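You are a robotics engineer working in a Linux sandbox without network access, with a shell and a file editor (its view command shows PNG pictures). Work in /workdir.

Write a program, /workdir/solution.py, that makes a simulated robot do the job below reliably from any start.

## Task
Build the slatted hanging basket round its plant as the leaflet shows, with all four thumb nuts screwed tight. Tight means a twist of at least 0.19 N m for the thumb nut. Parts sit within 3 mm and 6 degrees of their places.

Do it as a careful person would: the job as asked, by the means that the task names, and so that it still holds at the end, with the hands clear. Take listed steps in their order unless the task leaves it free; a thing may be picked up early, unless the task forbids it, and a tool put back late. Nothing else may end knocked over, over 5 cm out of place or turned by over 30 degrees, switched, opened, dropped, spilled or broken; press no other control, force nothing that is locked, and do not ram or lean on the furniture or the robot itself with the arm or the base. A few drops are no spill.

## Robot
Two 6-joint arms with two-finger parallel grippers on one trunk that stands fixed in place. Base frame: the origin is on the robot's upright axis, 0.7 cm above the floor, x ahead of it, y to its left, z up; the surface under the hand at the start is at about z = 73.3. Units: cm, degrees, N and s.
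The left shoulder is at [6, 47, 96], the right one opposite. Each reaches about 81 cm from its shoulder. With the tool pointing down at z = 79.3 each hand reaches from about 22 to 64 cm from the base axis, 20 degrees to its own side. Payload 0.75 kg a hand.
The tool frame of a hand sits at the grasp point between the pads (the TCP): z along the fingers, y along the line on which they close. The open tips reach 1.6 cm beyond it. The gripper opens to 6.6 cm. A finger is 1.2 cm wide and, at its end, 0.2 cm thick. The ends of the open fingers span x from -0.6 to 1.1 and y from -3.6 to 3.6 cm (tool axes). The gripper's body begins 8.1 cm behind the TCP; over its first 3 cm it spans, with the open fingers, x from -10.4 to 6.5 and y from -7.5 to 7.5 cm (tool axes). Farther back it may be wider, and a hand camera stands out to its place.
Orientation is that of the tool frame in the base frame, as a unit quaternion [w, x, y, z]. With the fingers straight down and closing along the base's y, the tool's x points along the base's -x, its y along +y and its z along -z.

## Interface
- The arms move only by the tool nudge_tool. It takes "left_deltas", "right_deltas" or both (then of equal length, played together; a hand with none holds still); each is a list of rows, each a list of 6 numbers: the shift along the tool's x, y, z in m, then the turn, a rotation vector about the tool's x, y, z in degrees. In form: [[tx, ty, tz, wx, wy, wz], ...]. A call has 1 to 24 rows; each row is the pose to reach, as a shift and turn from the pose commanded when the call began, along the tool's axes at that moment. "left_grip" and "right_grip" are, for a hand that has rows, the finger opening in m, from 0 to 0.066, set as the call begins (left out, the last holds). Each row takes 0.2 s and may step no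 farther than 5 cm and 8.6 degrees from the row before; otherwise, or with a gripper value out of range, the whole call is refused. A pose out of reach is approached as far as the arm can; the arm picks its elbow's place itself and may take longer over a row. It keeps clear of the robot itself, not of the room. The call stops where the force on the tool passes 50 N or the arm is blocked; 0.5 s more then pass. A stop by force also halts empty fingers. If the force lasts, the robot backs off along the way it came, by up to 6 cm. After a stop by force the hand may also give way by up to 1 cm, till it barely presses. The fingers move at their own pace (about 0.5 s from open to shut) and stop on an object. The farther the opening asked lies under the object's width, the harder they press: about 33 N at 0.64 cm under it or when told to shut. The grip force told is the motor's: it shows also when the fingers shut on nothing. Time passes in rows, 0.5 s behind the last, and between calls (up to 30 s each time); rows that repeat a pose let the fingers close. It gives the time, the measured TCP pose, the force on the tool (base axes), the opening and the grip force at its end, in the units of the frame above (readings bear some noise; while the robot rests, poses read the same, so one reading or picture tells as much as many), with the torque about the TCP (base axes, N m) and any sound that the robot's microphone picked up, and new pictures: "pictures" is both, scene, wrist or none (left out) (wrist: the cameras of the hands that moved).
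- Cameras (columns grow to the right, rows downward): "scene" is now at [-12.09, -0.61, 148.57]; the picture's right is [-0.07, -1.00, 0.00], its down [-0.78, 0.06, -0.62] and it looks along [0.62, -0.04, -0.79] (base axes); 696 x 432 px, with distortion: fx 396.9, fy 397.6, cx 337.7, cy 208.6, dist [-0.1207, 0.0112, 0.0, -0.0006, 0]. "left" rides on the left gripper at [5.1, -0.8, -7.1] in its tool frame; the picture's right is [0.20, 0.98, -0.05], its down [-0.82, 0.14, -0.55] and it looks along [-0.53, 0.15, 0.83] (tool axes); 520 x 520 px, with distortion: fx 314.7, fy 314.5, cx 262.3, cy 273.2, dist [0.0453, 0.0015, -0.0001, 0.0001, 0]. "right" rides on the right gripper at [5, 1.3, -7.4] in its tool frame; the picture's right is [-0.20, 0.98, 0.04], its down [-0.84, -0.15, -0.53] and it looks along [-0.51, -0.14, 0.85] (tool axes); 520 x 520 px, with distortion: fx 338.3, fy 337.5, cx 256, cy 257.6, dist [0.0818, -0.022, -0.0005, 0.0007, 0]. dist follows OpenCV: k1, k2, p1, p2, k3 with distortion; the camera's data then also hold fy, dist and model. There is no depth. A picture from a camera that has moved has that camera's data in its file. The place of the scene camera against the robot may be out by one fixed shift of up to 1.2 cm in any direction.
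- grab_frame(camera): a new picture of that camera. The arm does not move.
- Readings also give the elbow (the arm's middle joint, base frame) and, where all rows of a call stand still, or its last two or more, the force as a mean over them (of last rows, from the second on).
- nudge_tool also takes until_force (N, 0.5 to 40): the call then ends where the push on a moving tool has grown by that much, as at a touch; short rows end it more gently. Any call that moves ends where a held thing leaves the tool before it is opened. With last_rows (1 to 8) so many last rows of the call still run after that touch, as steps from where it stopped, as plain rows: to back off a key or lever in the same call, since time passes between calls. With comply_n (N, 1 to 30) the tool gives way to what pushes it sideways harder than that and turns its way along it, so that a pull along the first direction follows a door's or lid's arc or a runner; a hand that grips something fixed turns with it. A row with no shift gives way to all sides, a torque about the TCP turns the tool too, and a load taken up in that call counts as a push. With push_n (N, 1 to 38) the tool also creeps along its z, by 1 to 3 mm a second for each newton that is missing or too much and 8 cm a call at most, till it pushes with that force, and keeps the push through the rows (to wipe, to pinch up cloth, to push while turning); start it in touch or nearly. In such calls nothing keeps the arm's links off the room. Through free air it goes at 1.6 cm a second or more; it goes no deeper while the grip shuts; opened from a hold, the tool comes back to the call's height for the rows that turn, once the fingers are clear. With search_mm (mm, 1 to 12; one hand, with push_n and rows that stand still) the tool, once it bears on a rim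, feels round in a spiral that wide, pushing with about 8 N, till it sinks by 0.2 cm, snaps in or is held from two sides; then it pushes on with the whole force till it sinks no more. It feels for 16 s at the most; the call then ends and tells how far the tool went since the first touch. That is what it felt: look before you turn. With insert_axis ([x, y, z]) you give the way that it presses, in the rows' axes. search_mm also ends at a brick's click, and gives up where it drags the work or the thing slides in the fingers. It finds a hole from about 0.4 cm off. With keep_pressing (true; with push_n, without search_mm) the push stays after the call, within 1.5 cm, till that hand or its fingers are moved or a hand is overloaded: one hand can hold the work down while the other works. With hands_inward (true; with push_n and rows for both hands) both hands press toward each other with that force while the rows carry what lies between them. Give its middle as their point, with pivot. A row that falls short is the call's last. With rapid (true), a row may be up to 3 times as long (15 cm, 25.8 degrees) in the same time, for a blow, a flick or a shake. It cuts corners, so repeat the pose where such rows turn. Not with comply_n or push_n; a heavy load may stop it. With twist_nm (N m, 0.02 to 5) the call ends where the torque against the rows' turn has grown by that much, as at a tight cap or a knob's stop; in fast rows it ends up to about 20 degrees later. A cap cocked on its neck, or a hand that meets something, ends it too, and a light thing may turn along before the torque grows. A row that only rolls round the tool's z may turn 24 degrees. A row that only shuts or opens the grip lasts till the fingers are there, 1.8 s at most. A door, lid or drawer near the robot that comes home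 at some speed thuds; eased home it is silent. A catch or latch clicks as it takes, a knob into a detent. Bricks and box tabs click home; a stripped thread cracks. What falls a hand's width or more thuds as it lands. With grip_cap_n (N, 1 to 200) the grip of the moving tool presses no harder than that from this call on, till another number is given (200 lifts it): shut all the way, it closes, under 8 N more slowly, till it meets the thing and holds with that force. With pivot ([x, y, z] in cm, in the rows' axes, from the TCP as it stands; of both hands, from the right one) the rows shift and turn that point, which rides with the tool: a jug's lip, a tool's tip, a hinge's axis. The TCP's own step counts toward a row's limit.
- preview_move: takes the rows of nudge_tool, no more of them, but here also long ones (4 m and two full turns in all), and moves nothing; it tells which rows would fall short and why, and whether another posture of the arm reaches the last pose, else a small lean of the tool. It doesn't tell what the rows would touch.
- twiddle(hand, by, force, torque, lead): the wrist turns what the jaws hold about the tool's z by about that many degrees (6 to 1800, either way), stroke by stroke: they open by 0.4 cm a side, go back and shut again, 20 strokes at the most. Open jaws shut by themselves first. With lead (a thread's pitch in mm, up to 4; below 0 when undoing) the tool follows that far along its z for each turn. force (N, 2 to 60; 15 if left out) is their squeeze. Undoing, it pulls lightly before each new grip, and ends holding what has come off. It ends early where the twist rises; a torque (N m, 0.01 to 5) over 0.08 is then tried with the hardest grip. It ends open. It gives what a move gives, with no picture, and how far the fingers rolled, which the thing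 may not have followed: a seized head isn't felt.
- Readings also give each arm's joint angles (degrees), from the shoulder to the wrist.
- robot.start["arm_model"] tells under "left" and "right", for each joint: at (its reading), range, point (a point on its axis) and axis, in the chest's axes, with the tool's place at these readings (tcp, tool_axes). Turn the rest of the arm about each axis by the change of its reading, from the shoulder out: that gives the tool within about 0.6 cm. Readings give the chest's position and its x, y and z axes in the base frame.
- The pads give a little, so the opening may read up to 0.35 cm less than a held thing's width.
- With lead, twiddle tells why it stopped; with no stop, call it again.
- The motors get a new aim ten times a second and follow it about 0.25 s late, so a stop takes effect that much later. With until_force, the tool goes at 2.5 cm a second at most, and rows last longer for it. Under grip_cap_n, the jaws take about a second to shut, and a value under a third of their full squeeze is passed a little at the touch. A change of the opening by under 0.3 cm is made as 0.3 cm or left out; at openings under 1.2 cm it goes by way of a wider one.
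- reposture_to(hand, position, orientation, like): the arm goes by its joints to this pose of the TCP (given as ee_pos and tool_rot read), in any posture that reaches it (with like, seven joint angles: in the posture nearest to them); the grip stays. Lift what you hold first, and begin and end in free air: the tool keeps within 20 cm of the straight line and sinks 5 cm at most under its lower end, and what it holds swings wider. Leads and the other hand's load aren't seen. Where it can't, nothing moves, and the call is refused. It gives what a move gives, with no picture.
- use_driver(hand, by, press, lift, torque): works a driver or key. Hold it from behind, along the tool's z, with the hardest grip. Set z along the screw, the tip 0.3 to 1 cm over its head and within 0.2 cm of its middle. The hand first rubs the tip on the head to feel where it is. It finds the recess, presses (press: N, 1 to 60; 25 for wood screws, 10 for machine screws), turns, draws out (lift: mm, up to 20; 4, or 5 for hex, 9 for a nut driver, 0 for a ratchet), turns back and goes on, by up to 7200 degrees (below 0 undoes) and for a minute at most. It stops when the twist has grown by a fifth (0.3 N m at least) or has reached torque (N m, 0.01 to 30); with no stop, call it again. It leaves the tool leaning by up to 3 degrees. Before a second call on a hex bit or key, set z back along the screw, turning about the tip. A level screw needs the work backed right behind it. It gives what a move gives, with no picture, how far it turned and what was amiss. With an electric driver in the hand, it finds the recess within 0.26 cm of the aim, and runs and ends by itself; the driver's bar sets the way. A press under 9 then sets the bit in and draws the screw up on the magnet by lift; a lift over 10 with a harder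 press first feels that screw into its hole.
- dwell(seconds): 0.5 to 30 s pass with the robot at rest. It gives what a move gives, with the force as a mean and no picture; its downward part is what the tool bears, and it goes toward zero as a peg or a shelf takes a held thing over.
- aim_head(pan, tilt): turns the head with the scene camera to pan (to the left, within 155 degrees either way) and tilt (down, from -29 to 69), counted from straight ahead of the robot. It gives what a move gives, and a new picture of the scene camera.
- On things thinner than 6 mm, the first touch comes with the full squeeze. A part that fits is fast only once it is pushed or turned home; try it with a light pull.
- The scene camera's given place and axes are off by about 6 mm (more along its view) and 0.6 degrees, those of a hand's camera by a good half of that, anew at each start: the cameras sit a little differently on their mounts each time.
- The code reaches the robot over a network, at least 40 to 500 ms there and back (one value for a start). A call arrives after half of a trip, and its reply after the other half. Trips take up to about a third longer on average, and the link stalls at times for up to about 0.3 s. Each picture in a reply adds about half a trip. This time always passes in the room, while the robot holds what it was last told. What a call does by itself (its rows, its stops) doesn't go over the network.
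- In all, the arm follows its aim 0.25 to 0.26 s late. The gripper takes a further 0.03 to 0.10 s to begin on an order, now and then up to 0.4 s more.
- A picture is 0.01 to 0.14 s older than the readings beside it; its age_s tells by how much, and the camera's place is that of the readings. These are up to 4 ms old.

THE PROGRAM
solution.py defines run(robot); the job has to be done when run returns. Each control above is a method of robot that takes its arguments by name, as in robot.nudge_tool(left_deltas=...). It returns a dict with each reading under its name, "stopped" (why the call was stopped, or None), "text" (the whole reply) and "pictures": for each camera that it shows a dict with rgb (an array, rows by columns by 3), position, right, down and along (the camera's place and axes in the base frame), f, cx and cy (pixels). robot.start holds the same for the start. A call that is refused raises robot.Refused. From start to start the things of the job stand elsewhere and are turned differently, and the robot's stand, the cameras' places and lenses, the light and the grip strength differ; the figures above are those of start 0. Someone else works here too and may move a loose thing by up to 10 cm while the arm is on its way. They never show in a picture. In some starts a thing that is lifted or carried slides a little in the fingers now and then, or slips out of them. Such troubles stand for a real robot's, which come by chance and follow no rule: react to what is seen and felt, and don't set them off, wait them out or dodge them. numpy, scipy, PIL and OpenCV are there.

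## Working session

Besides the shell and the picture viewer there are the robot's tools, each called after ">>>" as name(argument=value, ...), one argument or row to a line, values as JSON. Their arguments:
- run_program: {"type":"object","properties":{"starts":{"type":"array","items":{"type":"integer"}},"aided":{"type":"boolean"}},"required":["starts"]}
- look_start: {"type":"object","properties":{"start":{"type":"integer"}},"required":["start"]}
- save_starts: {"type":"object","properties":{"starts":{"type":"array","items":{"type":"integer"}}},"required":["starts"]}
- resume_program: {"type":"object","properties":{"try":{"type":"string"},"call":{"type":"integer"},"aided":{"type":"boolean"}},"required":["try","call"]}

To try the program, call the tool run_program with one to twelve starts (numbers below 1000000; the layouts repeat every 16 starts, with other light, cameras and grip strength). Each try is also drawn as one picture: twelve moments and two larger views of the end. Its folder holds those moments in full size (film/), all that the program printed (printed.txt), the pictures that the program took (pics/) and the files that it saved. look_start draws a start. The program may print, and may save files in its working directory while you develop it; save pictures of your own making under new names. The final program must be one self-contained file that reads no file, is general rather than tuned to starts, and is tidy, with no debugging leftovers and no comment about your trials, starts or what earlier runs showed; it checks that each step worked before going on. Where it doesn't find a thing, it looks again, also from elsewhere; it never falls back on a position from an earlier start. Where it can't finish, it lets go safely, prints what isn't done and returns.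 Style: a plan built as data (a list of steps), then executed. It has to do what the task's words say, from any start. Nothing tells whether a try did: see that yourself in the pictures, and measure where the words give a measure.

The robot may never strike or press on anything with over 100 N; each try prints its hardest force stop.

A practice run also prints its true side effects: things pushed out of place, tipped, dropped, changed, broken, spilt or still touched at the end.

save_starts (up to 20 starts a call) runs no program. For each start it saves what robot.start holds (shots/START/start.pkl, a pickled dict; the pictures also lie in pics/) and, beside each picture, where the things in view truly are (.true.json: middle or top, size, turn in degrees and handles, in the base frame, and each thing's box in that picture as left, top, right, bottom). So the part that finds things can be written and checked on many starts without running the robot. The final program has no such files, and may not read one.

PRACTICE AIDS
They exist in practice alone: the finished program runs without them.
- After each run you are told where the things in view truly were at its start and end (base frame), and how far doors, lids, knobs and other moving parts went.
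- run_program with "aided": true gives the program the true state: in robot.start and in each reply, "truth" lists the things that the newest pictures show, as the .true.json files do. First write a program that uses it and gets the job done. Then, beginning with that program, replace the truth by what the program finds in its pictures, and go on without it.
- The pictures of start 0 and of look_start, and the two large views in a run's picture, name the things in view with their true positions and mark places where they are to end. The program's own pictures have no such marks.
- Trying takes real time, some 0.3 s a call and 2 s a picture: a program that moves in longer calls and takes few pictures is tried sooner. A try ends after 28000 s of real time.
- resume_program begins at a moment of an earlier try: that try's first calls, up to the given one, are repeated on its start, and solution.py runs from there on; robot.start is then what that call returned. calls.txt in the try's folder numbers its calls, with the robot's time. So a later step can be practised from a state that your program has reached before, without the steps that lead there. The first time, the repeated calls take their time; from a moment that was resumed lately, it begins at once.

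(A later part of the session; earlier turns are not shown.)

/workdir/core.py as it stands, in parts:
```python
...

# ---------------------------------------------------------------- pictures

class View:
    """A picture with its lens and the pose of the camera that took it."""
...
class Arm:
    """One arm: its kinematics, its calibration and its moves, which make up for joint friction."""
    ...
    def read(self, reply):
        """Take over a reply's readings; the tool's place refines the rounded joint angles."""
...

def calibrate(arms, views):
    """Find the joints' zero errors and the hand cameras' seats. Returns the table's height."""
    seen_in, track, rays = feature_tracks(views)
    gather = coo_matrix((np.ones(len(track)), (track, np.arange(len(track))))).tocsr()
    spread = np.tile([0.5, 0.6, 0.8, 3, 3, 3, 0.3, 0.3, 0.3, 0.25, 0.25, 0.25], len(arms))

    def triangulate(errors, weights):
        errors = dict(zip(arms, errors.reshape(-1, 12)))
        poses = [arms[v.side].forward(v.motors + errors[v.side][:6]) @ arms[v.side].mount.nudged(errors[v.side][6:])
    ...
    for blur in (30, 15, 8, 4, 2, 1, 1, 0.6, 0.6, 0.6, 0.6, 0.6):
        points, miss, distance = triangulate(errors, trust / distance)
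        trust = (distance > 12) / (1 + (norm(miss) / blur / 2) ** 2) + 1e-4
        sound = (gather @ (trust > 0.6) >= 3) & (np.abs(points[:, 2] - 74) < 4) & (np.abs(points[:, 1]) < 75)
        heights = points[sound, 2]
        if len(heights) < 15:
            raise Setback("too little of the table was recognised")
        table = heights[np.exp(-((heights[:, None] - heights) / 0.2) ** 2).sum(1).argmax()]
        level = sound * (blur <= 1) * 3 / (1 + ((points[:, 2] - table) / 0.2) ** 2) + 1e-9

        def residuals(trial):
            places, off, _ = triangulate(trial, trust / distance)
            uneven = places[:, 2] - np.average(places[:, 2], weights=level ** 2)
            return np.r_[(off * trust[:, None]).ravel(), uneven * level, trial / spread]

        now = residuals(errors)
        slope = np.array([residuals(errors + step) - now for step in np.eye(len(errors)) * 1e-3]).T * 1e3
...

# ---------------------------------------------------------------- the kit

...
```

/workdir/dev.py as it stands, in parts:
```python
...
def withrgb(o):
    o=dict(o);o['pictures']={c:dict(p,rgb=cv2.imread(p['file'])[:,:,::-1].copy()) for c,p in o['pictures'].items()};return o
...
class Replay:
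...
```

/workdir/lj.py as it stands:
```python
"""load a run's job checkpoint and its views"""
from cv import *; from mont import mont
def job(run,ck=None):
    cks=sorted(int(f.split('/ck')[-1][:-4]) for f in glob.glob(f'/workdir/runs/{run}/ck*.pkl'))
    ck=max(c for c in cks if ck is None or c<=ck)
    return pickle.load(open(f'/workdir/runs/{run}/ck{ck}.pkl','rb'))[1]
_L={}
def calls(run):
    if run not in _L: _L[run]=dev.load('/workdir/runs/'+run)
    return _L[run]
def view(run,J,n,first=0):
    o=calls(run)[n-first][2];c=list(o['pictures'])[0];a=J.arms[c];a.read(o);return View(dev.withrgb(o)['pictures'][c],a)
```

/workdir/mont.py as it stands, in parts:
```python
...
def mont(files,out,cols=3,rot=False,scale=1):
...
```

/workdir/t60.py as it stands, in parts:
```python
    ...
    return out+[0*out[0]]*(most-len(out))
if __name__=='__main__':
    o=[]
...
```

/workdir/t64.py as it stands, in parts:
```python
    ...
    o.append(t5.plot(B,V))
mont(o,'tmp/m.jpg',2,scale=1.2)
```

>>> run_program(
  starts=[196,197,198,199,200,201,202,203,204,205,206,207],
)

```text
start 196: the program ran to its end; ended at 1897 s after 1138 calls; force stops 0; side effects: none; picture: runs/045_start196/film.png
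truly, at the start (base frame, cm): slatted basket floor middle [39.6, -37.1, 81.6], turned -105.0 degrees; potted calibrachoa middle [24.3, -37.4, 83.2], turned 70.0 degrees; brown slat middle [44.0, -54.4, 75.1], turned -172.0 degrees; brown slat middle [33.3, -21.3, 75.1], turned -23.0 degrees; brown slat middle [52.5, -27.1, 75.1], turned 172.0 degrees; brown slat middle [23.7, -58.0, 75.1], turned -111.0 degrees; white slat middle [35.9, -16.4, 75.1], turned 169.0 degrees; white slat middle [34.8, -48.7, 75.1], turned -13.0 degrees; white slat middle [44.0, -5.9, 75.1], turned -16.0 degrees; white slat middle [50.4, -63.7, 75.1], turned -5.0 degrees; brown slat middle [42.6, -13.7, 75.1], turned -14.0 degrees; brown slat middle [48.3, -74.0, 75.1], turned 33.0 degrees; brown slat middle [54.2, 6.5, 75.1], turned 28.0 degrees; hanger strap middle [68.3, -14.9, 76.7], turned -110.0 degrees; hanger strap middle [57.4, -52.6, 76.7], turned -75.0 degrees; thumb nut middle [46.0, 15.9, 75.0], turned 55.0 degrees
truly, at the end (base frame, cm): slatted basket floor middle [43.0, -39.3, 81.6], turned -110.0 degrees; potted calibrachoa middle [43.0, -39.2, 86.1], turned 20.0 degrees; brown slat middle [37.1, -37.2, 84.7], turned 70.0 degrees; brown slat middle [48.9, -41.4, 84.7], turned -110.0 degrees; brown slat middle [45.1, -33.4, 86.4], turned 160.0 degrees; brown slat middle [40.8, -45.2, 86.4], turned 160.0 degrees; white slat middle [37.1, -37.2, 81.3], turned 70.0 degrees; white slat middle [40.8, -45.3, 83.0], turned -20.0 degrees; white slat middle [48.9, -41.4, 81.3], turned 70.0 degrees; white slat middle [45.1, -33.4, 83.0], turned 160.0 degrees; brown slat middle [40.8, -45.2, 79.7], turned 160.0 degrees; brown slat middle [37.0, -37.1, 78.0], turned -110.0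 degrees; brown slat middle [49.0, -41.4, 78.0], turned -110.0 degrees; brown slat middle [45.1, -33.4, 79.7], turned -20.0 degrees; hanger strap middle [40.8, -45.3, 89.7], turned -20.0 degrees; hanger strap middle [45.1, -33.4, 89.7], turned 161.0 degrees
The basket is built round its plant, with all four nuts tight.

start 197: the program ran to its end; ended at 2472 s after 1216 calls; force stops 0; side effects: none; picture: runs/045_start197/film.png
truly, at the start (base frame, cm): slatted basket floor middle [40.8, -22.9, 80.3], turned -87.0 degrees; potted calibrachoa middle [28.2, -18.9, 81.7], turned -79.0 degrees; brown slat middle [36.3, -51.3, 74.1], turned -173.0 degrees; brown slat middle [56.5, -21.2, 74.1], turned -101.0 degrees; brown slat middle [35.0, 5.7, 74.1], turned 4.0 degrees; brown slat middle [32.4, -38.4, 74.1], turned 25.0 degrees; white slat middle [33.5, 1.2, 74.1], turned 175.0 degrees; white slat middle [29.3, -70.5, 74.1], turned -171.0 degrees; white slat middle [47.6, 22.6, 74.1], turned 174.0 degrees; white slat middle [38.3, -60.3, 74.1], turned 16.0 degrees; brown slat middle [36.1, 11.8, 74.1], turned -7.0 degrees; brown slat middle [34.2, -45.3, 74.1], turned -166.0 degrees; brown slat middle [43.6, 15.3, 74.1], turned 164.0 degrees; brown slat middle [33.9, -5.5, 74.1], turned 180.0 degrees; hanger strap middle [52.7, 2.7, 75.7], turned 93.0 degrees; hanger strap middle [55.3, -45.1, 75.7], turned -56.0 degrees
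truly, at the end (base frame, cm): slatted basket floor middle [40.9, -25.4, 80.3], turned -102.0 degrees; potted calibrachoa middle [41.0, -25.4, 84.4], turned -61.0 degrees; brown slat middle [46.8, -26.6, 83.1], turned -102.0 degrees; brown slat middle [35.2, -24.2, 83.1], turned -102.0 degrees; brown slat middle [35.1, -24.2, 76.9], turned -102.0 degrees; brown slat middle [39.7, -31.2, 78.4], turned -11.0 degrees; white slat middle [39.8, -31.2, 81.6], turned 168.0 degrees; white slat middle [46.7, -26.6, 80.0], turned -101.0 degrees; white slat middle [42.1, -19.5, 81.6], turned -11.0 degrees; white slat middle [35.2, -24.2, 80.0], turned 78.0 degrees; brown slat middle [39.8, -31.1, 84.7], turned 168.0 degrees; brown slat middle [42.2, -19.6, 78.4], turned 168.0 degrees; brown slat middle [42.1, -19.6, 84.7], turned -11.0 degrees; brown slat middle [46.7, -26.6, 76.9], turned -102.0 degrees; hanger strap middle [42.2, -19.6, 87.8], turned -12.0 degrees; hanger strap middle [39.7, -31.2, 87.8], turned -12.0 degrees
The basket is built round its plant, with all four nuts tight.

start 198: the program ran to its end; ended at 2362 s after 1317 calls; force stops 0; side effects: none; picture: runs/045_start198/film.png
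truly, at the start (base frame, cm): slatted basket floor middle [40.7, -17.4, 79.8], turned -61.0 degrees; potted calibrachoa middle [54.8, -24.5, 81.1], turned 48.0 degrees; brown slat middle [36.8, -3.2, 73.9], turned -158.0 degrees; brown slat middle [41.1, -58.3, 73.9], turned 178.0 degrees; brown slat middle [52.7, -13.0, 73.9], turned -87.0 degrees; brown slat middle [35.2, 16.3, 73.9], turned -20.0 degrees; white slat middle [29.1, 1.7, 73.9], turned -2.0 degrees; white slat middle [60.4, -47.0, 73.9], turned -155.0 degrees; white slat middle [25.1, -57.3, 73.9], turned -95.0 degrees; white slat middle [26.9, -16.5, 73.9], turned -88.0 degrees; brown slat middle [29.5, -33.0, 73.9], turned 29.0 degrees; brown slat middle [30.5, -45.1, 73.9], turned -3.0 degrees; brown slat middle [38.7, 7.5, 73.9], turned 168.0 degrees; brown slat middle [50.8, 20.6, 73.9], turned 33.0 degrees; hanger strap middle [57.8, 3.8, 75.4], turned -88.0 degrees; hanger strap middle [53.4, -37.4, 75.4], turned 136.0 degrees
truly, at the end (base frame, cm): slatted basket floor middle [39.2, -19.4, 79.8], turned -70.0 degrees; potted calibrachoa middle [39.3, -19.4, 83.8], turned 127.0 degrees; brown slat middle [33.9, -21.3, 76.5], turned 110.0 degrees; brown slat middle [44.6, -17.4, 82.5], turned 110.0 degrees; brown slat middle [44.6, -17.4, 76.5], turned -70.0 degrees; brown slat middle [41.1, -24.7, 84.1], turned -160.0 degrees; white slat middle [41.1, -24.7, 81.0], turned -160.0 degrees; white slat middle [44.5, -17.4, 79.5], turned -70.0 degrees; white slat middle [33.9, -21.3, 79.5], turned -71.0 degrees; white slat middle [37.2, -14.0, 81.0], turned -160.0 degrees; brown slat middle [37.2, -14.1, 78.0], turned 20.0 degrees; brown slat middle [41.1, -24.7, 78.0], turned -160.0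 degrees; brown slat middle [33.9, -21.3, 82.5], turned 110.0 degrees; brown slat middle [37.3, -14.0, 84.1], turned -160.0 degrees; hanger strap middle [37.3, -13.9, 87.1], turned 20.0 degrees; hanger strap middle [41.1, -24.6, 87.1], turned 20.0 degrees
Setback: the right arm was stopped: stopped in row 4 (right hand): the held thing left the tool; the commanded
Setback: a nut doesn't look as expected.
The basket is built round its plant, with all four nuts tight.

start 199: the program ran to its end; ended at 2529 s after 829 calls; force stops 0; side effects: none; picture: runs/045_start199/film.png
truly, at the start (base frame, cm): slatted basket floor middle [43.5, -2.3, 81.1], turned 172.0 degrees; potted calibrachoa middle [30.7, -5.2, 82.4], turned -4.0 degrees; brown slat middle [43.6, 37.8, 75.1], turned -1.0 degrees; brown slat middle [36.4, -11.8, 75.1], turned -8.0 degrees; brown slat middle [28.2, -41.2, 75.1], turned 70.0 degrees; brown slat middle [32.6, -24.1, 75.1], turned 148.0 degrees; white slat middle [39.7, 27.5, 75.1], turned 172.0 degrees; white slat middle [36.3, -17.6, 75.1], turned 177.0 degrees; white slat middle [44.2, 48.9, 75.1], turned 177.0 degrees; white slat middle [50.5, 32.2, 75.1], turned 165.0 degrees; brown slat middle [35.2, 15.0, 75.1], turned -179.0 degrees; brown slat middle [56.5, -35.2, 75.1], turned 25.0 degrees; brown slat middle [60.1, 10.5, 75.1], turned -96.0 degrees; brown slat middle [40.9, -49.0, 75.1], turned 130.0 degrees; hanger strap middle [55.6, 19.8, 76.6], turned -92.0 degrees; hanger strap middle [51.7, -25.3, 76.6], turned 13.0 degrees
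truly, at the end (base frame, cm): slatted basket floor middle [37.5, -16.0, 80.9], turned 162.0 degrees; potted calibrachoa middle [35.4, -31.4, 77.0], turned -178.0 degrees; brown slat middle [43.6, 37.8, 75.1], turned -1.0 degrees; brown slat middle [46.1, -32.9, 75.1], turned 15.0 degrees; brown slat middle [45.9, -43.7, 75.1], turned 90.0 degrees; brown slat middle [48.4, -58.0, 75.1], turned 179.0 degrees; white slat middle [39.7, 27.5, 75.1], turned 172.0 degrees; white slat middle [53.7, -46.8, 75.1], turned -120.0 degrees; white slat middle [44.2, 48.9, 75.1], turned 177.0 degrees; white slat middle [28.2, -4.0, 75.1], turned 92.0 degrees; brown slat middle [35.2, 15.0, 75.1], turned -179.0 degrees; brown slat middle [56.5, -35.2, 75.1], turned 25.0 degrees; brown slat middle [41.1, 10.2, 75.3], turned -163.0 degrees; brown slat middle [42.3, -45.2, 75.1], turned 93.0 degrees; hanger strap middle [55.6, 19.8, 76.6], turned -92.0 degrees; hanger strap middle [51.7, -25.3, 76.6], turned 13.0 degrees
Setback: the fingers don't hold a brown slat as they should.
Setback: the plant doesn't look as expected.
Setback: the fingers don't hold a brown slat as they should.
Setback: a brown slat doesn't look as expected.
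Setback: the plant isn't to be seen in its seat.
Setback: the plant isn't to be seen in its seat.
Setback: the fingers don't hold a brown slat as they should.
Setback: the fingers don't hold a white slat as they should.
Setback: the fingers don't hold a brown slat as they should.
Setback: a brown slat doesn't look as expected.
Setback: a strap doesn't look as expected.
Could not stand the plant in its ring: a strap doesn't look as expected.

start 200: the program ran to its end; ended at 2489 s after 1360 calls; force stops 0; side effects: none; picture: runs/045_start200/film.png
truly, at the start (base frame, cm): slatted basket floor middle [47.5, -15.9, 81.1], turned -74.0 degrees; potted calibrachoa middle [34.7, -11.3, 82.5], turned -159.0 degrees; brown slat middle [39.6, -3.3, 75.2], turned 15.0 degrees; brown slat middle [40.8, -32.8, 75.2], turned 1.0 degrees; brown slat middle [34.3, 11.7, 75.2], turned 16.0 degrees; brown slat middle [43.5, -58.2, 75.2], turned -89.0 degrees; white slat middle [58.3, -43.3, 75.2], turned 13.0 degrees; white slat middle [33.7, 29.4, 75.2], turned -117.0 degrees; white slat middle [36.3, 2.3, 75.2], turned 4.0 degrees; white slat middle [57.4, -55.1, 75.2], turned 94.0 degrees; brown slat middle [35.9, 16.6, 75.2], turned 18.0 degrees; brown slat middle [37.6, -55.3, 75.2], turned -86.0 degrees; brown slat middle [39.0, -40.0, 75.2], turned 172.0 degrees; brown slat middle [39.7, 22.5, 75.2], turned 23.0 degrees; hanger strap middle [51.4, 15.6, 76.7], turned -27.0 degrees; hanger strap middle [64.4, -11.0, 76.7], turned 88.0 degrees
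truly, at the end (base frame, cm): slatted basket floor middle [40.5, -21.7, 81.0], turned -80.0 degrees; potted calibrachoa middle [40.4, -21.6, 85.0], turned -59.0 degrees; brown slat middle [41.5, -27.2, 79.3], turned 11.0 degrees; brown slat middle [45.9, -20.6, 83.9], turned -80.0 degrees; brown slat middle [34.9, -22.6, 83.7], turned -80.0 degrees; brown slat middle [35.0, -22.7, 77.7], turned 100.0 degrees; white slat middle [41.5, -27.1, 82.3], turned 10.0 degrees; white slat middle [39.4, -16.1, 82.3], turned -169.0 degrees; white slat middle [35.0, -22.7, 80.7], turned -80.0 degrees; white slat middle [46.0, -20.6, 80.9], turned -79.0 degrees; brown slat middle [41.4, -27.3, 85.3], turned -170.0 degrees; brown slat middle [46.0, -20.7, 77.9], turned -80.0 degrees; brown slat middle [39.5, -16.1, 79.3], turned -170.0 degrees; brown slat middle [39.4, -16.1, 85.3], turned 10.0 degrees; hanger strap middle [39.4, -16.1, 88.3], turned 10.0 degrees; hanger strap middle [41.3, -27.3, 88.3], turned 10.0 degrees
Setback: the right arm was stopped: stopped in row 4 (right hand): the force on the tool changed by as much as
Setback: a white slat doesn't look as expected.
The basket is built round its plant, with all four nuts tight.

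start 201: the program ran to its end; ended at 2583 s after 1243 calls; force stops 0; side effects: none; picture: runs/045_start201/film.png
truly, at the start (base frame, cm): slatted basket floor middle [41.9, -12.9, 82.0], turned -81.0 degrees; potted calibrachoa middle [59.0, -20.4, 83.5], turned 81.0 degrees; brown slat middle [51.6, -52.0, 75.6], turned -3.0 degrees; brown slat middle [32.3, 20.0, 75.6], turned 164.0 degrees; brown slat middle [41.4, 13.2, 75.6], turned -11.0 degrees; brown slat middle [41.0, -30.7, 75.6], turned -15.0 degrees; white slat middle [34.9, 1.0, 75.6], turned 26.0 degrees; white slat middle [38.9, -37.1, 75.6], turned -21.0 degrees; white slat middle [55.2, -34.5, 75.6], turned -122.0 degrees; white slat middle [35.7, 6.7, 75.6], turned -166.0 degrees; brown slat middle [33.9, 35.0, 75.6], turned 170.0 degrees; brown slat middle [34.5, -50.9, 75.6], turned 132.0 degrees; brown slat middle [58.3, 15.9, 75.6], turned 95.0 degrees; brown slat middle [42.4, -25.8, 75.6], turned -3.0 degrees; hanger strap middle [64.6, -6.6, 77.2], turned 105.0 degrees; hanger strap middle [71.5, -29.7, 77.2], turned 54.0 degrees
truly, at the end (base frame, cm): slatted basket floor middle [38.8, -19.0, 81.9], turned -87.0 degrees; potted calibrachoa middle [38.7, -18.9, 86.3], turned 132.0 degrees; brown slat middle [38.6, -12.8, 80.0], turned 3.0 degrees; brown slat middle [32.6, -19.2, 84.9], turned 93.0 degrees; brown slat middle [45.0, -18.7, 85.1], turned -87.0 degrees; brown slat middle [32.7, -19.2, 78.3], turned 93.0 degrees; white slat middle [39.1, -25.2, 83.3], turned 2.0 degrees; white slat middle [45.0, -18.7, 81.8], turned -87.0 degrees; white slat middle [32.6, -19.3, 81.6], turned -87.0 degrees; white slat middle [38.5, -12.8, 83.3],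 turned -177.0 degrees; brown slat middle [38.5, -12.8, 86.6], turned 3.0 degrees; brown slat middle [45.1, -18.7, 78.5], turned 93.0 degrees; brown slat middle [39.0, -25.2, 86.6], turned 2.0 degrees; brown slat middle [39.1, -25.2, 80.0], turned 2.0 degrees; hanger strap middle [38.5, -12.7, 89.9], turned -178.0 degrees; hanger strap middle [39.0, -25.2, 89.9], turned -178.0 degrees
Setback: no hand can bring a nut to its seat.
The basket is built round its plant, with all four nuts tight.

start 202: the program ran to its end; ended at 2200 s after 1293 calls; force stops 0; side effects: none; picture: runs/045_start202/film.png
truly, at the start (base frame, cm): slatted basket floor middle [35.3, -4.9, 81.7], turned 1.0 degrees; potted calibrachoa middle [62.6, -0.9, 83.1], turned -106.0 degrees; brown slat middle [43.7, 14.8, 75.5], turned -171.0 degrees; brown slat middle [37.6, -20.5, 75.5], turned -11.0 degrees; brown slat middle [35.0, -30.3, 75.5], turned -107.0 degrees; brown slat middle [51.4, -21.1, 75.6], turned 109.0 degrees; white slat middle [37.5, 26.5, 75.5], turned -176.0 degrees; white slat middle [40.5, -52.1, 75.5], turned -5.0 degrees; white slat middle [45.0, 10.0, 75.5], turned 14.0 degrees; white slat middle [51.9, -1.0, 75.7], turned 67.0 degrees; brown slat middle [36.8, 21.6, 75.5], turned 8.0 degrees; brown slat middle [50.4, -42.4, 75.5], turned -90.0 degrees; brown slat middle [37.8, 37.0, 75.5], turned 180.0 degrees; brown slat middle [37.4, -45.3, 75.5], turned -11.0 degrees; hanger strap middle [55.5, 22.5, 77.0], turned 31.0 degrees; hanger strap middle [60.4, -23.4, 77.0], turned -43.0 degrees
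truly, at the end (base frame, cm): slatted basket floor middle [37.1, -27.3, 81.5], turned -6.0 degrees; potted calibrachoa middle [37.1, -27.2, 85.7], turned 147.0 degrees; brown slat middle [36.5, -33.2, 84.4], turned -6.0 degrees; brown slat middle [43.0, -27.9, 79.6], turned -96.0 degrees; brown slat middle [31.2, -26.6, 79.6], turned -96.0 degrees; brown slat middle [36.4, -33.2, 78.0], turned 174.0 degrees; white slat middle [31.2, -26.7, 82.8], turned 84.0 degrees; white slat middle [43.0, -28.0, 82.8], turned 84.0 degrees; white slat middle [36.5, -33.2, 81.2], turned 174.0 degrees; white slat middle [37.8, -21.3, 81.2], turned -6.0 degrees; brown slat middle [43.0, -28.0, 86.0], turned -96.0 degrees; brown slat middle [37.7, -21.3, 78.0], turned 173.0 degrees; brown slat middle [31.2, -26.6, 86.0], turned -97.0 degrees; brown slat middle [37.8, -21.4, 84.4], turned -6.0 degrees; hanger strap middle [31.2, -26.6, 89.1], turned -97.0 degrees; hanger strap middle [43.0, -28.0, 89.1], turned 84.0 degrees
Setback: a brown slat doesn't look as expected.
The basket is built round its plant, with all four nuts tight.

start 203: the program ran to its end; ended at 2488 s after 1392 calls; force stops 0; side effects: none; picture: runs/045_start203/film.png
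truly, at the start (base frame, cm): slatted basket floor middle [42.1, -6.8, 82.4], turned 0.0 degrees; potted calibrachoa middle [38.9, -20.2, 84.1], turned -85.0 degrees; brown slat middle [54.2, -3.9, 75.8], turned 91.0 degrees; brown slat middle [40.7, -43.3, 75.6], turned 19.0 degrees; brown slat middle [61.4, 21.2, 75.6], turned 67.0 degrees; brown slat middle [39.6, -25.3, 75.6], turned 1.0 degrees; white slat middle [41.7, 9.6, 75.6], turned 22.0 degrees; white slat middle [44.4, -34.1, 75.6], turned 0.0 degrees; white slat middle [39.1, 25.5, 75.6], turned 2.0 degrees; white slat middle [40.9, -58.0, 75.6], turned -2.0 degrees; brown slat middle [38.4, 17.5, 75.6], turned -176.0 degrees; brown slat middle [63.8, -28.1, 75.6], turned -41.0 degrees; brown slat middle [44.4, 29.9, 75.6], turned -2.0 degrees; brown slat middle [40.9, -51.5, 75.6], turned 13.0 degrees; hanger strap middle [65.1, -6.9, 77.4], turned -59.0 degrees; thumb nut middle [39.4, 36.3, 75.6], turned -50.0 degrees
truly, at the end (base frame, cm): slatted basket floor middle [43.9, -38.8, 82.2], turned -3.0 degrees; potted calibrachoa middle [44.0, -38.9, 86.8], turned 21.0 degrees; brown slat middle [50.4, -39.1, 80.2], turned 86.0 degrees; brown slat middle [37.4, -38.3, 80.2], turned 87.0 degrees; brown slat middle [37.4, -38.4, 87.1], turned 87.0 degrees; brown slat middle [43.5, -45.2, 78.5], turned 176.0 degrees; white slat middle [43.6, -45.2, 81.9], turned -3.0 degrees; white slat middle [44.3, -32.2, 81.9], turned -3.0 degrees; white slat middle [37.4, -38.4, 83.6], turned -93.0 degrees; white slat middle [50.4, -39.1, 83.6], turned 87.0 degrees; brown slat middle [43.5, -45.2, 85.4], turned 177.0 degrees; brown slat middle [44.3, -32.2, 78.5], turned -3.0 degrees; brown slat middle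 [50.3, -39.2, 87.1], turned -93.0 degrees; brown slat middle [44.3, -32.3, 85.4], turned 177.0 degrees; hanger strap middle [37.4, -38.3, 90.5], turned -94.0 degrees; hanger strap middle [50.4, -39.0, 90.5], turned 87.0 degrees
Setback: the right arm was stopped: stopped in row 6 (right hand): the held thing left the tool; the commanded
Setback: the right arm was stopped: stopped in row 5 (right hand): the held thing left the tool; the commanded
Setback: the left arm was stopped: stopped in row 17 (left hand): the held thing left the tool; the commanded 
The basket is built round its plant, with all four nuts tight.

start 204: the program ran to its end; ended at 2473 s after 1358 calls; force stops 0; side effects: none; picture: runs/045_start204/film.png
truly, at the start (base frame, cm): slatted basket floor middle [43.3, -15.1, 80.3], turned -79.0 degrees; potted calibrachoa middle [30.4, 4.8, 81.7], turned 87.0 degrees; brown slat middle [35.9, -1.6, 74.2], turned 5.0 degrees; brown slat middle [31.8, 37.9, 74.2], turned -116.0 degrees; brown slat middle [37.7, -35.6, 74.2], turned 2.0 degrees; brown slat middle [40.8, -47.8, 74.2], turned -161.0 degrees; white slat middle [51.8, -53.3, 74.2], turned -90.0 degrees; white slat middle [53.7, -3.1, 74.2], turned -2.0 degrees; white slat middle [40.5, 13.3, 74.2], turned -176.0 degrees; white slat middle [47.5, -69.7, 74.2], turned -167.0 degrees; brown slat middle [35.1, 17.0, 74.2], turned 16.0 degrees; brown slat middle [59.5, -37.4, 74.2], turned 87.0 degrees; brown slat middle [55.9, 24.1, 74.2], turned -2.0 degrees; brown slat middle [41.9, -57.5, 74.2], turned 5.0 degrees; hanger strap middle [42.6, 4.4, 75.8], turned -30.0 degrees; hanger strap middle [63.7, -45.7, 75.8], turned 70.0 degrees
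truly, at the end (base frame, cm): slatted basket floor middle [38.1, -17.6, 80.2], turned -85.0 degrees; potted calibrachoa middle [38.1, -17.6, 84.3], turned 113.0 degrees; brown slat middle [43.8, -17.1, 83.1], turned 95.0 degrees; brown slat middle [37.5, -11.7, 84.6], turned 5.0 degrees; brown slat middle [38.7, -23.4, 78.4], turned 5.0 degrees; brown slat middle [44.0, -17.0, 77.0], turned -85.0 degrees; white slat middle [43.9, -17.1, 80.1], turned -85.0 degrees; white slat middle [38.6, -23.3, 81.5], turned -175.0 degrees; white slat middle [37.6, -11.7, 81.5], turned -175.0 degrees; white slat middle [32.3, -18.0, 79.9], turned -85.0 degrees; brown slat middle [32.3, -18.1, 82.9], turned -85.0 degrees; brown slat middle [37.6, -11.7, 78.4], turned 5.0 degrees; brown slat middle [38.6, -23.3, 84.6], turned 5.0 degrees; brown slat middle [32.4, -18.0, 76.8], turned 95.0 degrees; hanger strap middle [37.5, -11.7, 87.7], turned 5.0 degrees; hanger strap middle [38.5, -23.4, 87.7], turned 5.0 degrees
Setback: the right arm was stopped: stopped in row 1 (right hand): the held thing left the tool; the commanded
Setback: the right arm was stopped: stopped in row 10 (right hand): the held thing left the tool; the commande
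The basket is built round its plant, with all four nuts tight.

start 205: the program ran to its end; ended at 2146 s after 1239 calls; force stops 0; side effects: none; picture: runs/045_start205/film.png
truly, at the start (base frame, cm): slatted basket floor middle [46.3, -17.8, 81.4], turned 110.0 degrees; potted calibrachoa middle [34.0, -21.6, 82.9], turned -20.0 degrees; brown slat middle [44.1, -3.3, 74.9], turned -175.0 degrees; brown slat middle [37.7, -30.6, 74.9], turned 2.0 degrees; brown slat middle [60.5, -37.7, 74.9], turned -154.0 degrees; brown slat middle [39.8, -38.7, 74.9], turned 5.0 degrees; white slat middle [36.2, 29.7, 74.9], turned -166.0 degrees; white slat middle [65.3, 15.2, 74.9], turned -81.0 degrees; white slat middle [54.0, 26.3, 74.9], turned -12.0 degrees; white slat middle [44.5, -33.8, 74.9], turned -177.0 degrees; brown slat middle [40.7, 10.8, 74.9], turned -157.0 degrees; brown slat middle [34.8, -57.8, 74.9], turned -91.0 degrees; brown slat middle [38.7, 3.9, 74.9], turned -164.0 degrees; brown slat middle [53.0, -61.6, 74.9], turned 108.0 degrees; hanger strap middle [60.3, 1.1, 76.6], turned -158.0 degrees; hanger strap middle [47.3, -47.5, 76.6], turned -9.0 degrees
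truly, at the end (base frame, cm): slatted basket floor middle [42.5, -19.3, 81.4], turned 103.0 degrees; potted calibrachoa middle [42.5, -19.2, 85.8], turned -76.0 degrees; brown slat middle [41.1, -13.2, 86.1], turned -166.0 degrees; brown slat middle [36.5, -20.7, 84.4], turned 104.0 degrees; brown slat middle [41.1, -13.3, 79.5], turned -167.0 degrees; brown slat middle [44.0, -25.4, 86.1], turned 14.0 degrees; white slat middle [36.4, -20.8, 81.1], turned 103.0 degrees; white slat middle [44.0, -25.3, 82.8], turned -166.0 degrees; white slat middle [41.1, -13.2, 82.8], turned 13.0 degrees; white slat middle [48.5, -17.9, 81.1], turned -77.0 degrees; brown slat middle [48.6, -17.8, 84.5], turned -76.0 degrees; brown slat middle [48.5, -17.9, 77.8], turned -77.0 degrees; brown slat middle [36.5, -20.8, 77.8], turned -76.0 degrees; brown slat middle [43.9, -25.3, 79.5], turned 13.0 degrees; hanger strap middle [41.1, -13.2, 89.4], turned -167.0 degrees; hanger strap middle [44.0, -25.4, 89.4], turned 13.0 degrees
The basket is built round its plant, with all four nuts tight.

start 206: the program ran to its end; ended at 2121 s after 1246 calls; force stops 0; side effects: none; picture: runs/045_start206/film.png
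truly, at the start (base frame, cm): slatted basket floor middle [48.7, -37.5, 81.6], turned -101.0 degrees; potted calibrachoa middle [35.8, -28.4, 83.1], turned 166.0 degrees; brown slat middle [36.9, -64.6, 75.5], turned -176.0 degrees; brown slat middle [35.3, -47.4, 75.5], turned -6.0 degrees; brown slat middle [40.9, -9.1, 75.5], turned -6.0 degrees; brown slat middle [47.2, -22.9, 75.5], turned 4.0 degrees; white slat middle [52.7, -53.3, 75.5], turned 52.0 degrees; white slat middle [36.5, -53.8, 75.5], turned 171.0 degrees; white slat middle [52.6, -11.8, 75.5], turned -104.0 degrees; white slat middle [38.7, -15.0, 75.5], turned 164.0 degrees; brown slat middle [40.9, -1.8, 75.5], turned -12.0 degrees; brown slat middle [52.7, -80.1, 75.5], turned 138.0 degrees; brown slat middle [57.6, 8.4, 75.5], turned -12.0 degrees; brown slat middle [32.4, -86.2, 75.5], turned -104.0 degrees; hanger strap middle [63.1, -16.4, 77.1], turned -129.0 degrees; hanger strap middle [30.3, -36.8, 77.1], turned 90.0 degrees
truly, at the end (base frame, cm): slatted basket floor middle [47.3, -38.5, 81.6], turned -105.0 degrees; potted calibrachoa middle [47.4, -38.4, 85.8], turned 93.0 degrees; brown slat middle [48.8, -32.8, 79.8], turned -15.0 degrees; brown slat middle [48.7, -32.8, 86.1], turned -15.0 degrees; brown slat middle [53.0, -40.0, 78.3], turned 76.0 degrees; brown slat middle [52.9, -40.0, 84.5], turned -104.0 degrees; white slat middle [53.1, -39.9, 81.4], turned 75.0 degrees; white slat middle [45.9, -44.2, 82.9], turned -14.0 degrees; white slat middle [48.8, -32.8, 82.9], turned 165.0 degrees; white slat middle [41.7, -37.0, 81.4], turned -105.0 degrees; brown slat middle [45.8, -44.2, 79.8], turned 165.0 degrees; brown slat middle [41.7, -37.0, 84.5], turned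 76.0 degrees; brown slat middle [45.8, -44.1, 86.1], turned -15.0 degrees; brown slat middle [41.6, -37.1, 78.3], turned -105.0 degrees; hanger strap middle [45.8, -44.2, 89.2], turned 165.0 degrees; hanger strap middle [48.8, -32.7, 89.2], turned 166.0 degrees
Setback: the fingers don't hold a strap as they should.
The basket is built round its plant, with all four nuts tight.

start 207: the program ran to its end; ended at 2131 s after 1102 calls; force stops 0; side effects: none; picture: runs/045_start207/film.png
truly, at the start (base frame, cm): slatted basket floor middle [46.3, -29.5, 81.3], turned -100.0 degrees; potted calibrachoa middle [34.2, -30.6, 82.6], turned -79.0 degrees; brown slat middle [43.9, -55.0, 75.4], turned 6.0 degrees; brown slat middle [37.7, -45.0, 75.4], turned 6.0 degrees; brown slat middle [44.6, 5.7, 75.4], turned 14.0 degrees; brown slat middle [38.8, -48.7, 75.4], turned 2.0 degrees; white slat middle [36.1, -69.4, 75.4], turned 82.0 degrees; white slat middle [39.7, -0.9, 75.4], turned -175.0 degrees; white slat middle [37.9, -5.4, 75.4], turned -178.0 degrees; white slat middle [50.3, -75.5, 75.4], turned 43.0 degrees; brown slat middle [46.6, -17.9, 75.4], turned 171.0 degrees; brown slat middle [38.4, -11.8, 75.4], turned 8.0 degrees; brown slat middle [50.0, 19.3, 75.4], turned -116.0 degrees; brown slat middle [65.7, -67.6, 75.4], turned 6.0 degrees; hanger strap middle [59.7, -7.2, 76.9], turned -80.0 degrees; hanger strap middle [55.8, -45.4, 76.9], turned 163.0 degrees
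truly, at the end (base frame, cm): slatted basket floor middle [44.5, -30.5, 81.3], turned -101.0 degrees; potted calibrachoa middle [44.5, -30.4, 85.3], turned -151.0 degrees; brown slat middle [39.0, -29.5, 84.0], turned -101.0 degrees; brown slat middle [50.0, -31.6, 84.0], turned 80.0 degrees; brown slat middle [45.5, -24.9, 79.5], turned -10.0 degrees; brown slat middle [45.5, -24.9, 85.5], turned -10.0 degrees; white slat middle [39.0, -29.5, 81.0], turned -100.0 degrees; white slat middle [45.5, -24.9, 82.5], turned 170.0 degrees; white slat middle [43.4, -36.0, 82.5], turned 169.0 degrees; white slat middle [50.0, -31.5, 81.0], turned -100.0 degrees; brown slat middle [43.5, -36.0, 79.5], turned -10.0 degrees; brown slat middle [39.0, -29.5, 78.0], turned -101.0 degrees; brown slat middle [43.5, -36.0, 85.5], turned 170.0 degrees; brown slat middle [50.0, -31.5, 78.0], turned 79.0 degrees; hanger strap middle [43.4, -36.1, 88.5], turned 169.0 degrees; hanger strap middle [45.5, -24.9, 88.5], turned -11.0 degrees
The basket is built round its plant, with all four nuts tight.
```

```bash
cd /workdir && grep -v "propped?\|margin\|lower" runs/045_start199/log.txt | cut -c1-130 | sed -n 1,100p
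```

```text
[0] === STEP 0 look over the table t 0.0 real 0
[46] plant [(0, 0.58)]
[46] bench 75.85 0.95 fpbbbbbbbbwwwwssnnnn
[46] === STEP 1 stand the floor within reach t 137.1 real 262
[46] SITE right [44.11 -2.2  74.61] [ 37.5  -13.    75.85] -15.0
[46] MOVE right plant 0 [31.17 -6.23 76.28] to [ 50.4  -45.4   75.85] 0.0 1.0 1.4
[48] look plant share 0.66 [ 0.51  0.06 -0.05] [-0.79 -0.17 -0.01] z 76.23
[49] look plant share 0.63 [-0.32  0.31  0.1 ] [0.81 0.59 0.02] z 76.32
[56] at grasp [ 0.07 -0.03 -0.08] [1.3 4.5 1.2]
[57] gap 5.22 5.33
[65] MOVE right brown 0 [ 36.59 -11.94  75.24] to [ 46.8  -32.8   75.85] -165.0 1.0 -0.27
[67] look brown share 0.85 [-0.32 -0.21 -0.58] [ 0.   -0.12 -0.46] z 74.65
[68] look brown share 0.81 [-0.02 -0.   -0.13] [-0.    0.09  0.04] z 74.52
[70] at grasp [ 0.03 -0.04  0.05] [-1. -2.  2.]
[71] gap 1.59 1.71
[81] MOVE right brown 90 [ 33.01 -24.77  75.62] to [ 48.6  -58.49  76.41] 180.0 0.77 0.0
[84] look brown share 0.68 [-0.17 -0.23  0.62] [-90.16   4.74  -4.35] z 75.39
[84] MOVE right brown 0 [ 33.48 -24.33  75.39] to [ 48.6  -58.    75.85] 180.0 1.0 -0.27
[86] look brown share 0.8 [ 0.58 -0.13 -0.48] [-0.13 -7.86 -0.24] z 74.85
[87] look brown share 0.82 [-0.09  0.02 -0.12] [ 0.09  0.13 -0.06] z 74.73
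[90] at grasp [-0.03 -0.02  0.04] [-1.4 -1.2  1.7]
[91] gap 1.59 1.71
[102] MOVE right brown 90 [ 41.02 -49.58  75.36] to [ 44.87 -51.27  76.41] 165.0 0.77 2.15
[104] look brown share 0.72 [0.09 1.84 0.15] [-0.28  0.11 -0.18] z 77.19
[105] look brown share 0.75 [-0.11 -0.29  0.01] [ 0.04  0.   -0.01] z 76.9
[107] at grasp [-0.01  0.02  0.02] [-1.2  0.4  2.2]
[108] gap 0.0 1.52
[108] !!! SETBACK Setback("the fingers don't hold a brown slat as they should")
[152] plant [(0, 0.59)]
[152] bench 75.85 0.95 fpbbbbbbbbwwwwssnnnn
[152] SITE right [44.15 -2.19 74.62] [ 37.5  -17.5   75.85] -15.0
[152] MOVE right plant 0 [ 49.92 -44.89  76.2 ] to [ 50.4  -45.4   75.85] 0.0 1.0 1.4
[154] look plant share 0.63 [ 0.74  0.7  -0.05] [-0.78 -1.83 -0.05] z 76.1
[155] look plant share 0.48 [-0.26 -0.37  0.01] [-0.07 -0.01 -0.  ] z 76.12
[155] !!! SETBACK Setback("the plant doesn't look as expected")
[198] plant [(0, 0.71)]
[198] bench 75.85 0.95 fpbbbbbbbbwwwwssnnnn
[198] SITE right [44.12 -2.17 74.59] [ 37.5  -17.5   75.85] -15.0
[198] MOVE right white 0 [ 36.48 -17.57  75.66] to [ 55.8  -49.    75.85] 30.0 1.0 -0.27
[200] look white share 0.69 [0.87 0.59 1.67] [89.87 -0.32 -0.33] z 77.33
[200] MOVE right white 90 [ 37.37 -17.02  77.33] to [ 56.04 -49.42  76.41] -150.0 0.77 0.5
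[202] look white share 0.74 [-0.52 -2.04  0.58] [-89.34   5.8   -6.08] z 75.29
[202] MOVE right white 0 [ 36.82 -17.57  75.29] to [ 55.8  -49.    75.85] 30.0 1.0 0.0
[203] look white share 0.79 [ 0.08 -0.01 -0.25] [-0.21 -2.4   0.05] z 75.03
[204] look white share 0.82 [ 0.01  0.01 -0.05] [-0.01 -0.03  0.06] z 74.98
[207] at grasp [-0.03 -0.01  0.01] [2.6 2.6 0.2]
[208] gap 1.59 1.71
[219] MOVE right brown 90 [ 28.23 -40.99  75.27] to [ 39.25 -40.35  76.41] 135.0 0.77 2.15
[222] look brown share 0.72 [0.03 1.95 0.08] [-0.3   0.16 -0.19] z 77.22
[223] look brown share 0.64 [-0.02 -0.31  0.02] [ 0.07 -0.02 -0.02] z 76.91
[225] at grasp [0.03 0.02 0.01] [-1.6 -0.1  3. ]
[226] gap 0.0 1.52
[226] !!! SETBACK Setback("the fingers don't hold a brown slat as they should")
[271] plant [(0, 0.67)]
[271] bench 75.85 0.95 fpbbbbbbbbwwwwssnnnn
[271] SITE right [44.11 -2.21 74.63] [ 37.5  -17.5   75.85] -15.0
[271] MOVE left brown 90 [35.53 15.86 76.66] to [32.89  8.6  76.41] -90.0 0.77 0.5
[273] look brown share 0.72 [-0.16 -1.28  0.87] [-89.52   0.29   0.25] z 75.39
[273] MOVE left brown 0 [35.38 14.98 75.39] to [30.6  -0.4  75.85] 75.0 1.0 -0.27
[275] look brown share 0.71 [0.52 0.9  1.27] [89.69  0.12 -0.25] z 76.66
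[275] MOVE left brown 90 [35.88 15.88 76.66] to [32.87  6.67 76.41] -105.0 0.77 2.65
[277] look brown share 0.73 [-0.24  0.15  0.24] [ 0.43 -0.09  0.07] z 76.81
[278] look brown share 0.49 [-0.02  0.07  0.  ] [ 0.03  0.06 -0.01] z 76.89
[278] !!! SETBACK Setback("a brown slat doesn't look as expected")
[321] plant [(0, 0.63)]
[321] bench 75.85 0.95 fpbbbbbbbbwwwwssnnnn
[321] SITE right [44.17 -2.18 74.57] [ 37.5  -17.5   75.85] -15.0
[321] MOVE left white 90 [50.2  31.88 76.36] to [33.96  7.22 76.4 ] 30.0 0.77 0.5
[322] look white share 0.83 [-0.37 -1.55  0.62] [-90.38  -0.33   0.29] z 74.82
[322] MOVE left white 0 [50.72 32.38 74.82] to [30.6   1.4  75.85] 90.0 1.0 -0.27
[323] look white share 0.86 [-0.13 -0.   -0.19] [-0.1  -0.   -0.02] z 74.63
[324] look white share 0.87 [-0.03 -0.   -0.07] [-0.02 -0.   -0.01] z 74.56
[326] at grasp [-0.1  -0.02  0.05] [-1.5  0.3  0.5]
[327] gap 1.59 1.71
[338] MOVE left brown 90 [59.77 10.72 75.34] to [41.2  11.13 76.71] 15.0 0.0 2.5
[341] look brown share 0.92 [-0.01 -0.8   0.85] [-89.76  -0.2   -0.19] z 74.55
[341] MOVE left brown 0 [60.62 10.63 74.55] to [41.4  10.4  75.85] 15.0 1.0 1.23
[342] look brown share 0.88 [ 0.03  0.01 -0.04] [ 0.03 -0.   -0.03] z 74.51
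[343] look brown share 0.88 [-0.02 -0.01 -0.03] [-0.    0.04 -0.13] z 74.47
[346] at grasp [-0.05 -0.06 -0.02] [-4.7  3.5  2.2]
[347] gap 1.59 1.71
[358] MOVE right brown 90 [ 41.03 -49.57  75.31] to [ 42.73 -45.27  76.4 ] 75.0 0.77 2.15
[363] look brown share 0.58 [0.   0.06 0.7 ] [-90.38   0.14   0.09] z 75.37
[363] MOVE right brown 0 [ 41.57 -49.11  75.37] to [ 43.2  -45.4   75.85] 90.0 1.0 0.87
[365] look brown share 0.88 [ 0.03 -0.15 -0.89] [ 0.   -0.09 -0.11] z 74.48
[366] look brown share 0.86 [-0.1   0.01 -0.11] [-0.02  0.17  0.  ] z 74.37
[370] at grasp [-0.11  0.04  0.03] [-1.1  0.8  1.4]
[371] gap 1.59 1.71
[384] look floor share 0.93 [-0.09  0.06  0.08] [-0.02  0.1  -0.14] z 74.65
[385] look floor share 0.89 [-0.04  0.06  0.03] [-0.02 -0.07 -0.01] z 74.67
[390] at grasp [ 0.04 -0.    0.1 ] [3.2 3.1 1. ]
[391] gap 4.85 4.84
[402] look floor share 0.97 [ 0.35 -0.14 -1.3 ] [0.11 0.14 2.37] z 74.55
[405] basket 0.75 [-0.   -0.   -0.11] [-0.15 -0.12  0.15]
[405] === STEP 2 stand the plant in its ring t 1245.2 real 924
[405] TAKE plant [ 50.03 -44.94  76.51] 1.4 1.4 drop 0
[407] look plant share 0.6 [0.23 0.79 0.03] [ 1.83 -3.16  0.09] z 76.54
[408] look plant share 0.61 [-0.07 -0.14 -0.08] [-0.27 -0.61  0.03] z 76.45
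[411] at grasp [ 0.08 -0.03  0.04] [ 3.8 -0.2  0.2]
[412] gap 5.25 5.32
```

```bash
cd /workdir && cat > t65.py <<'E'
"""raw survey views -> calibration; dumps heights"""
from lj import *
import core,re,time,lj
def raw(run):
    rp=dev.Replay('/workdir/runs/'+run);arms={s:Arm(rp,s) for s in('left','right')};V=[]
    for nm,k,o in rp.L[1:60]:
        for c in o['pictures']:
            if len(V)<38: arms[c].read(o);V.append(View(dev.withrgb(o)['pictures'][c],arms[c]))
    return arms,V
if __name__=='__main__':
  src=open('core.py').read();f=src[src.index('def calibrate'):src.index('# ---------------------------------------------------------------- the kit')]
  f=f.replace("        level = sound","        if blur in(1,.6): print(blur,sound.sum(),round(table,2),np.histogram(heights,np.arange(72.5,79,.25))[0])\n        level = sound")
  exec(f,core.__dict__)
  for run in sys.argv[1:]:
    arms,V=raw(run);print(run,core.calibrate(arms,V),*[a.offsets for a in arms.values()])
  mont([V[k].rgb[::-1,::-1,::-1] for k in (2,8,11,21,27,30)],'tmp/m.jpg',3)
E
python t65.py 045_start198 045_start199
```

```text
1 544 72.85 [ 62 206  44  24  12  13  34  43  12   4   8  19  11   1   3   5   4   3   3   8   5   3   0   0   0]
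1 540 72.86 [ 54 212  50  21  12  12  34  43   8   7   7  18  13   1   3   4   5   3   3   8   5   3   0   0   0]
0.6 489 72.86 [ 49 209  44  15  10   5  30  41   4   5   4  17  10   1   3   4   5   3   3   8   4   4   0   0   0]
0.6 485 72.87 [ 49 203  48  13  12   4  31  42   4   5   4  15  11   1   3   4   5   3   3   7   5   4   0   0   0]
0.6 486 72.88 [ 49 203  49  11  14   4  30  43   4   5   4  16  11   1   3   4   4   4   3   7   4   4   0   0   0]
0.6 487 72.88 [ 47 205  49  11  14   3  31  43   5   5   4  16  11   1   3   4   4   4   3   7   4   4   0   0   0]
0.6 488 72.88 [ 47 205  50  12  15   2  30  43   5   5   4  16  11   1   3   4   4   4   3   7   4   4   0   0   0]
045_start198 72.8796233111247 [ 0.08  0.26 -0.02 -0.06 -0.4  -1.95] [-0.38  0.13  0.26  1.06 -1.2  -1.52]
1 238 75.86 [ 0  0  0  0  4  3 15 32 25 15 11 13 18 47 12 13  2  4  9 12  3  0  0  0  0]
1 233 75.84 [ 0  0  0  0  4  4 12 35 23 13 10 11 19 50 10 13  2  4  8 13  2  0  0  0  0]
0.6 196 75.84 [ 0  0  0  0  3  3 10 30 20  9  8  8 16 46  8  9  3  3  7 11  2  0  0  0  0]
0.6 190 75.84 [ 0  0  0  0  3  3  9 30 16  9  7  7 17 45  9  8  4  3  7 11  2  0  0  0  0]
0.6 187 75.84 [ 0  0  0  0  3  3  9 26 19  9  6  7 16 45 10  8  4  3  6 11  2  0  0  0  0]
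0.6 185 75.85 [ 0  0  0  0  3  3  7 25 21  9  6  7 15 44 11  8  4  3  6 11  2  0  0  0  0]
0.6 184 75.85 [ 0  0  0  0  3  2  8 25 20 10  5  6 16 44 11  8  4  3  6 10  3  0  0  0  0]
045_start199 75.85495704080653 [ 1.12 -0.14 -0.33 -2.5  -0.09  2.04] [ 1.14 -0.06 -0.06 -2.87 -1.96 -1.85]
```

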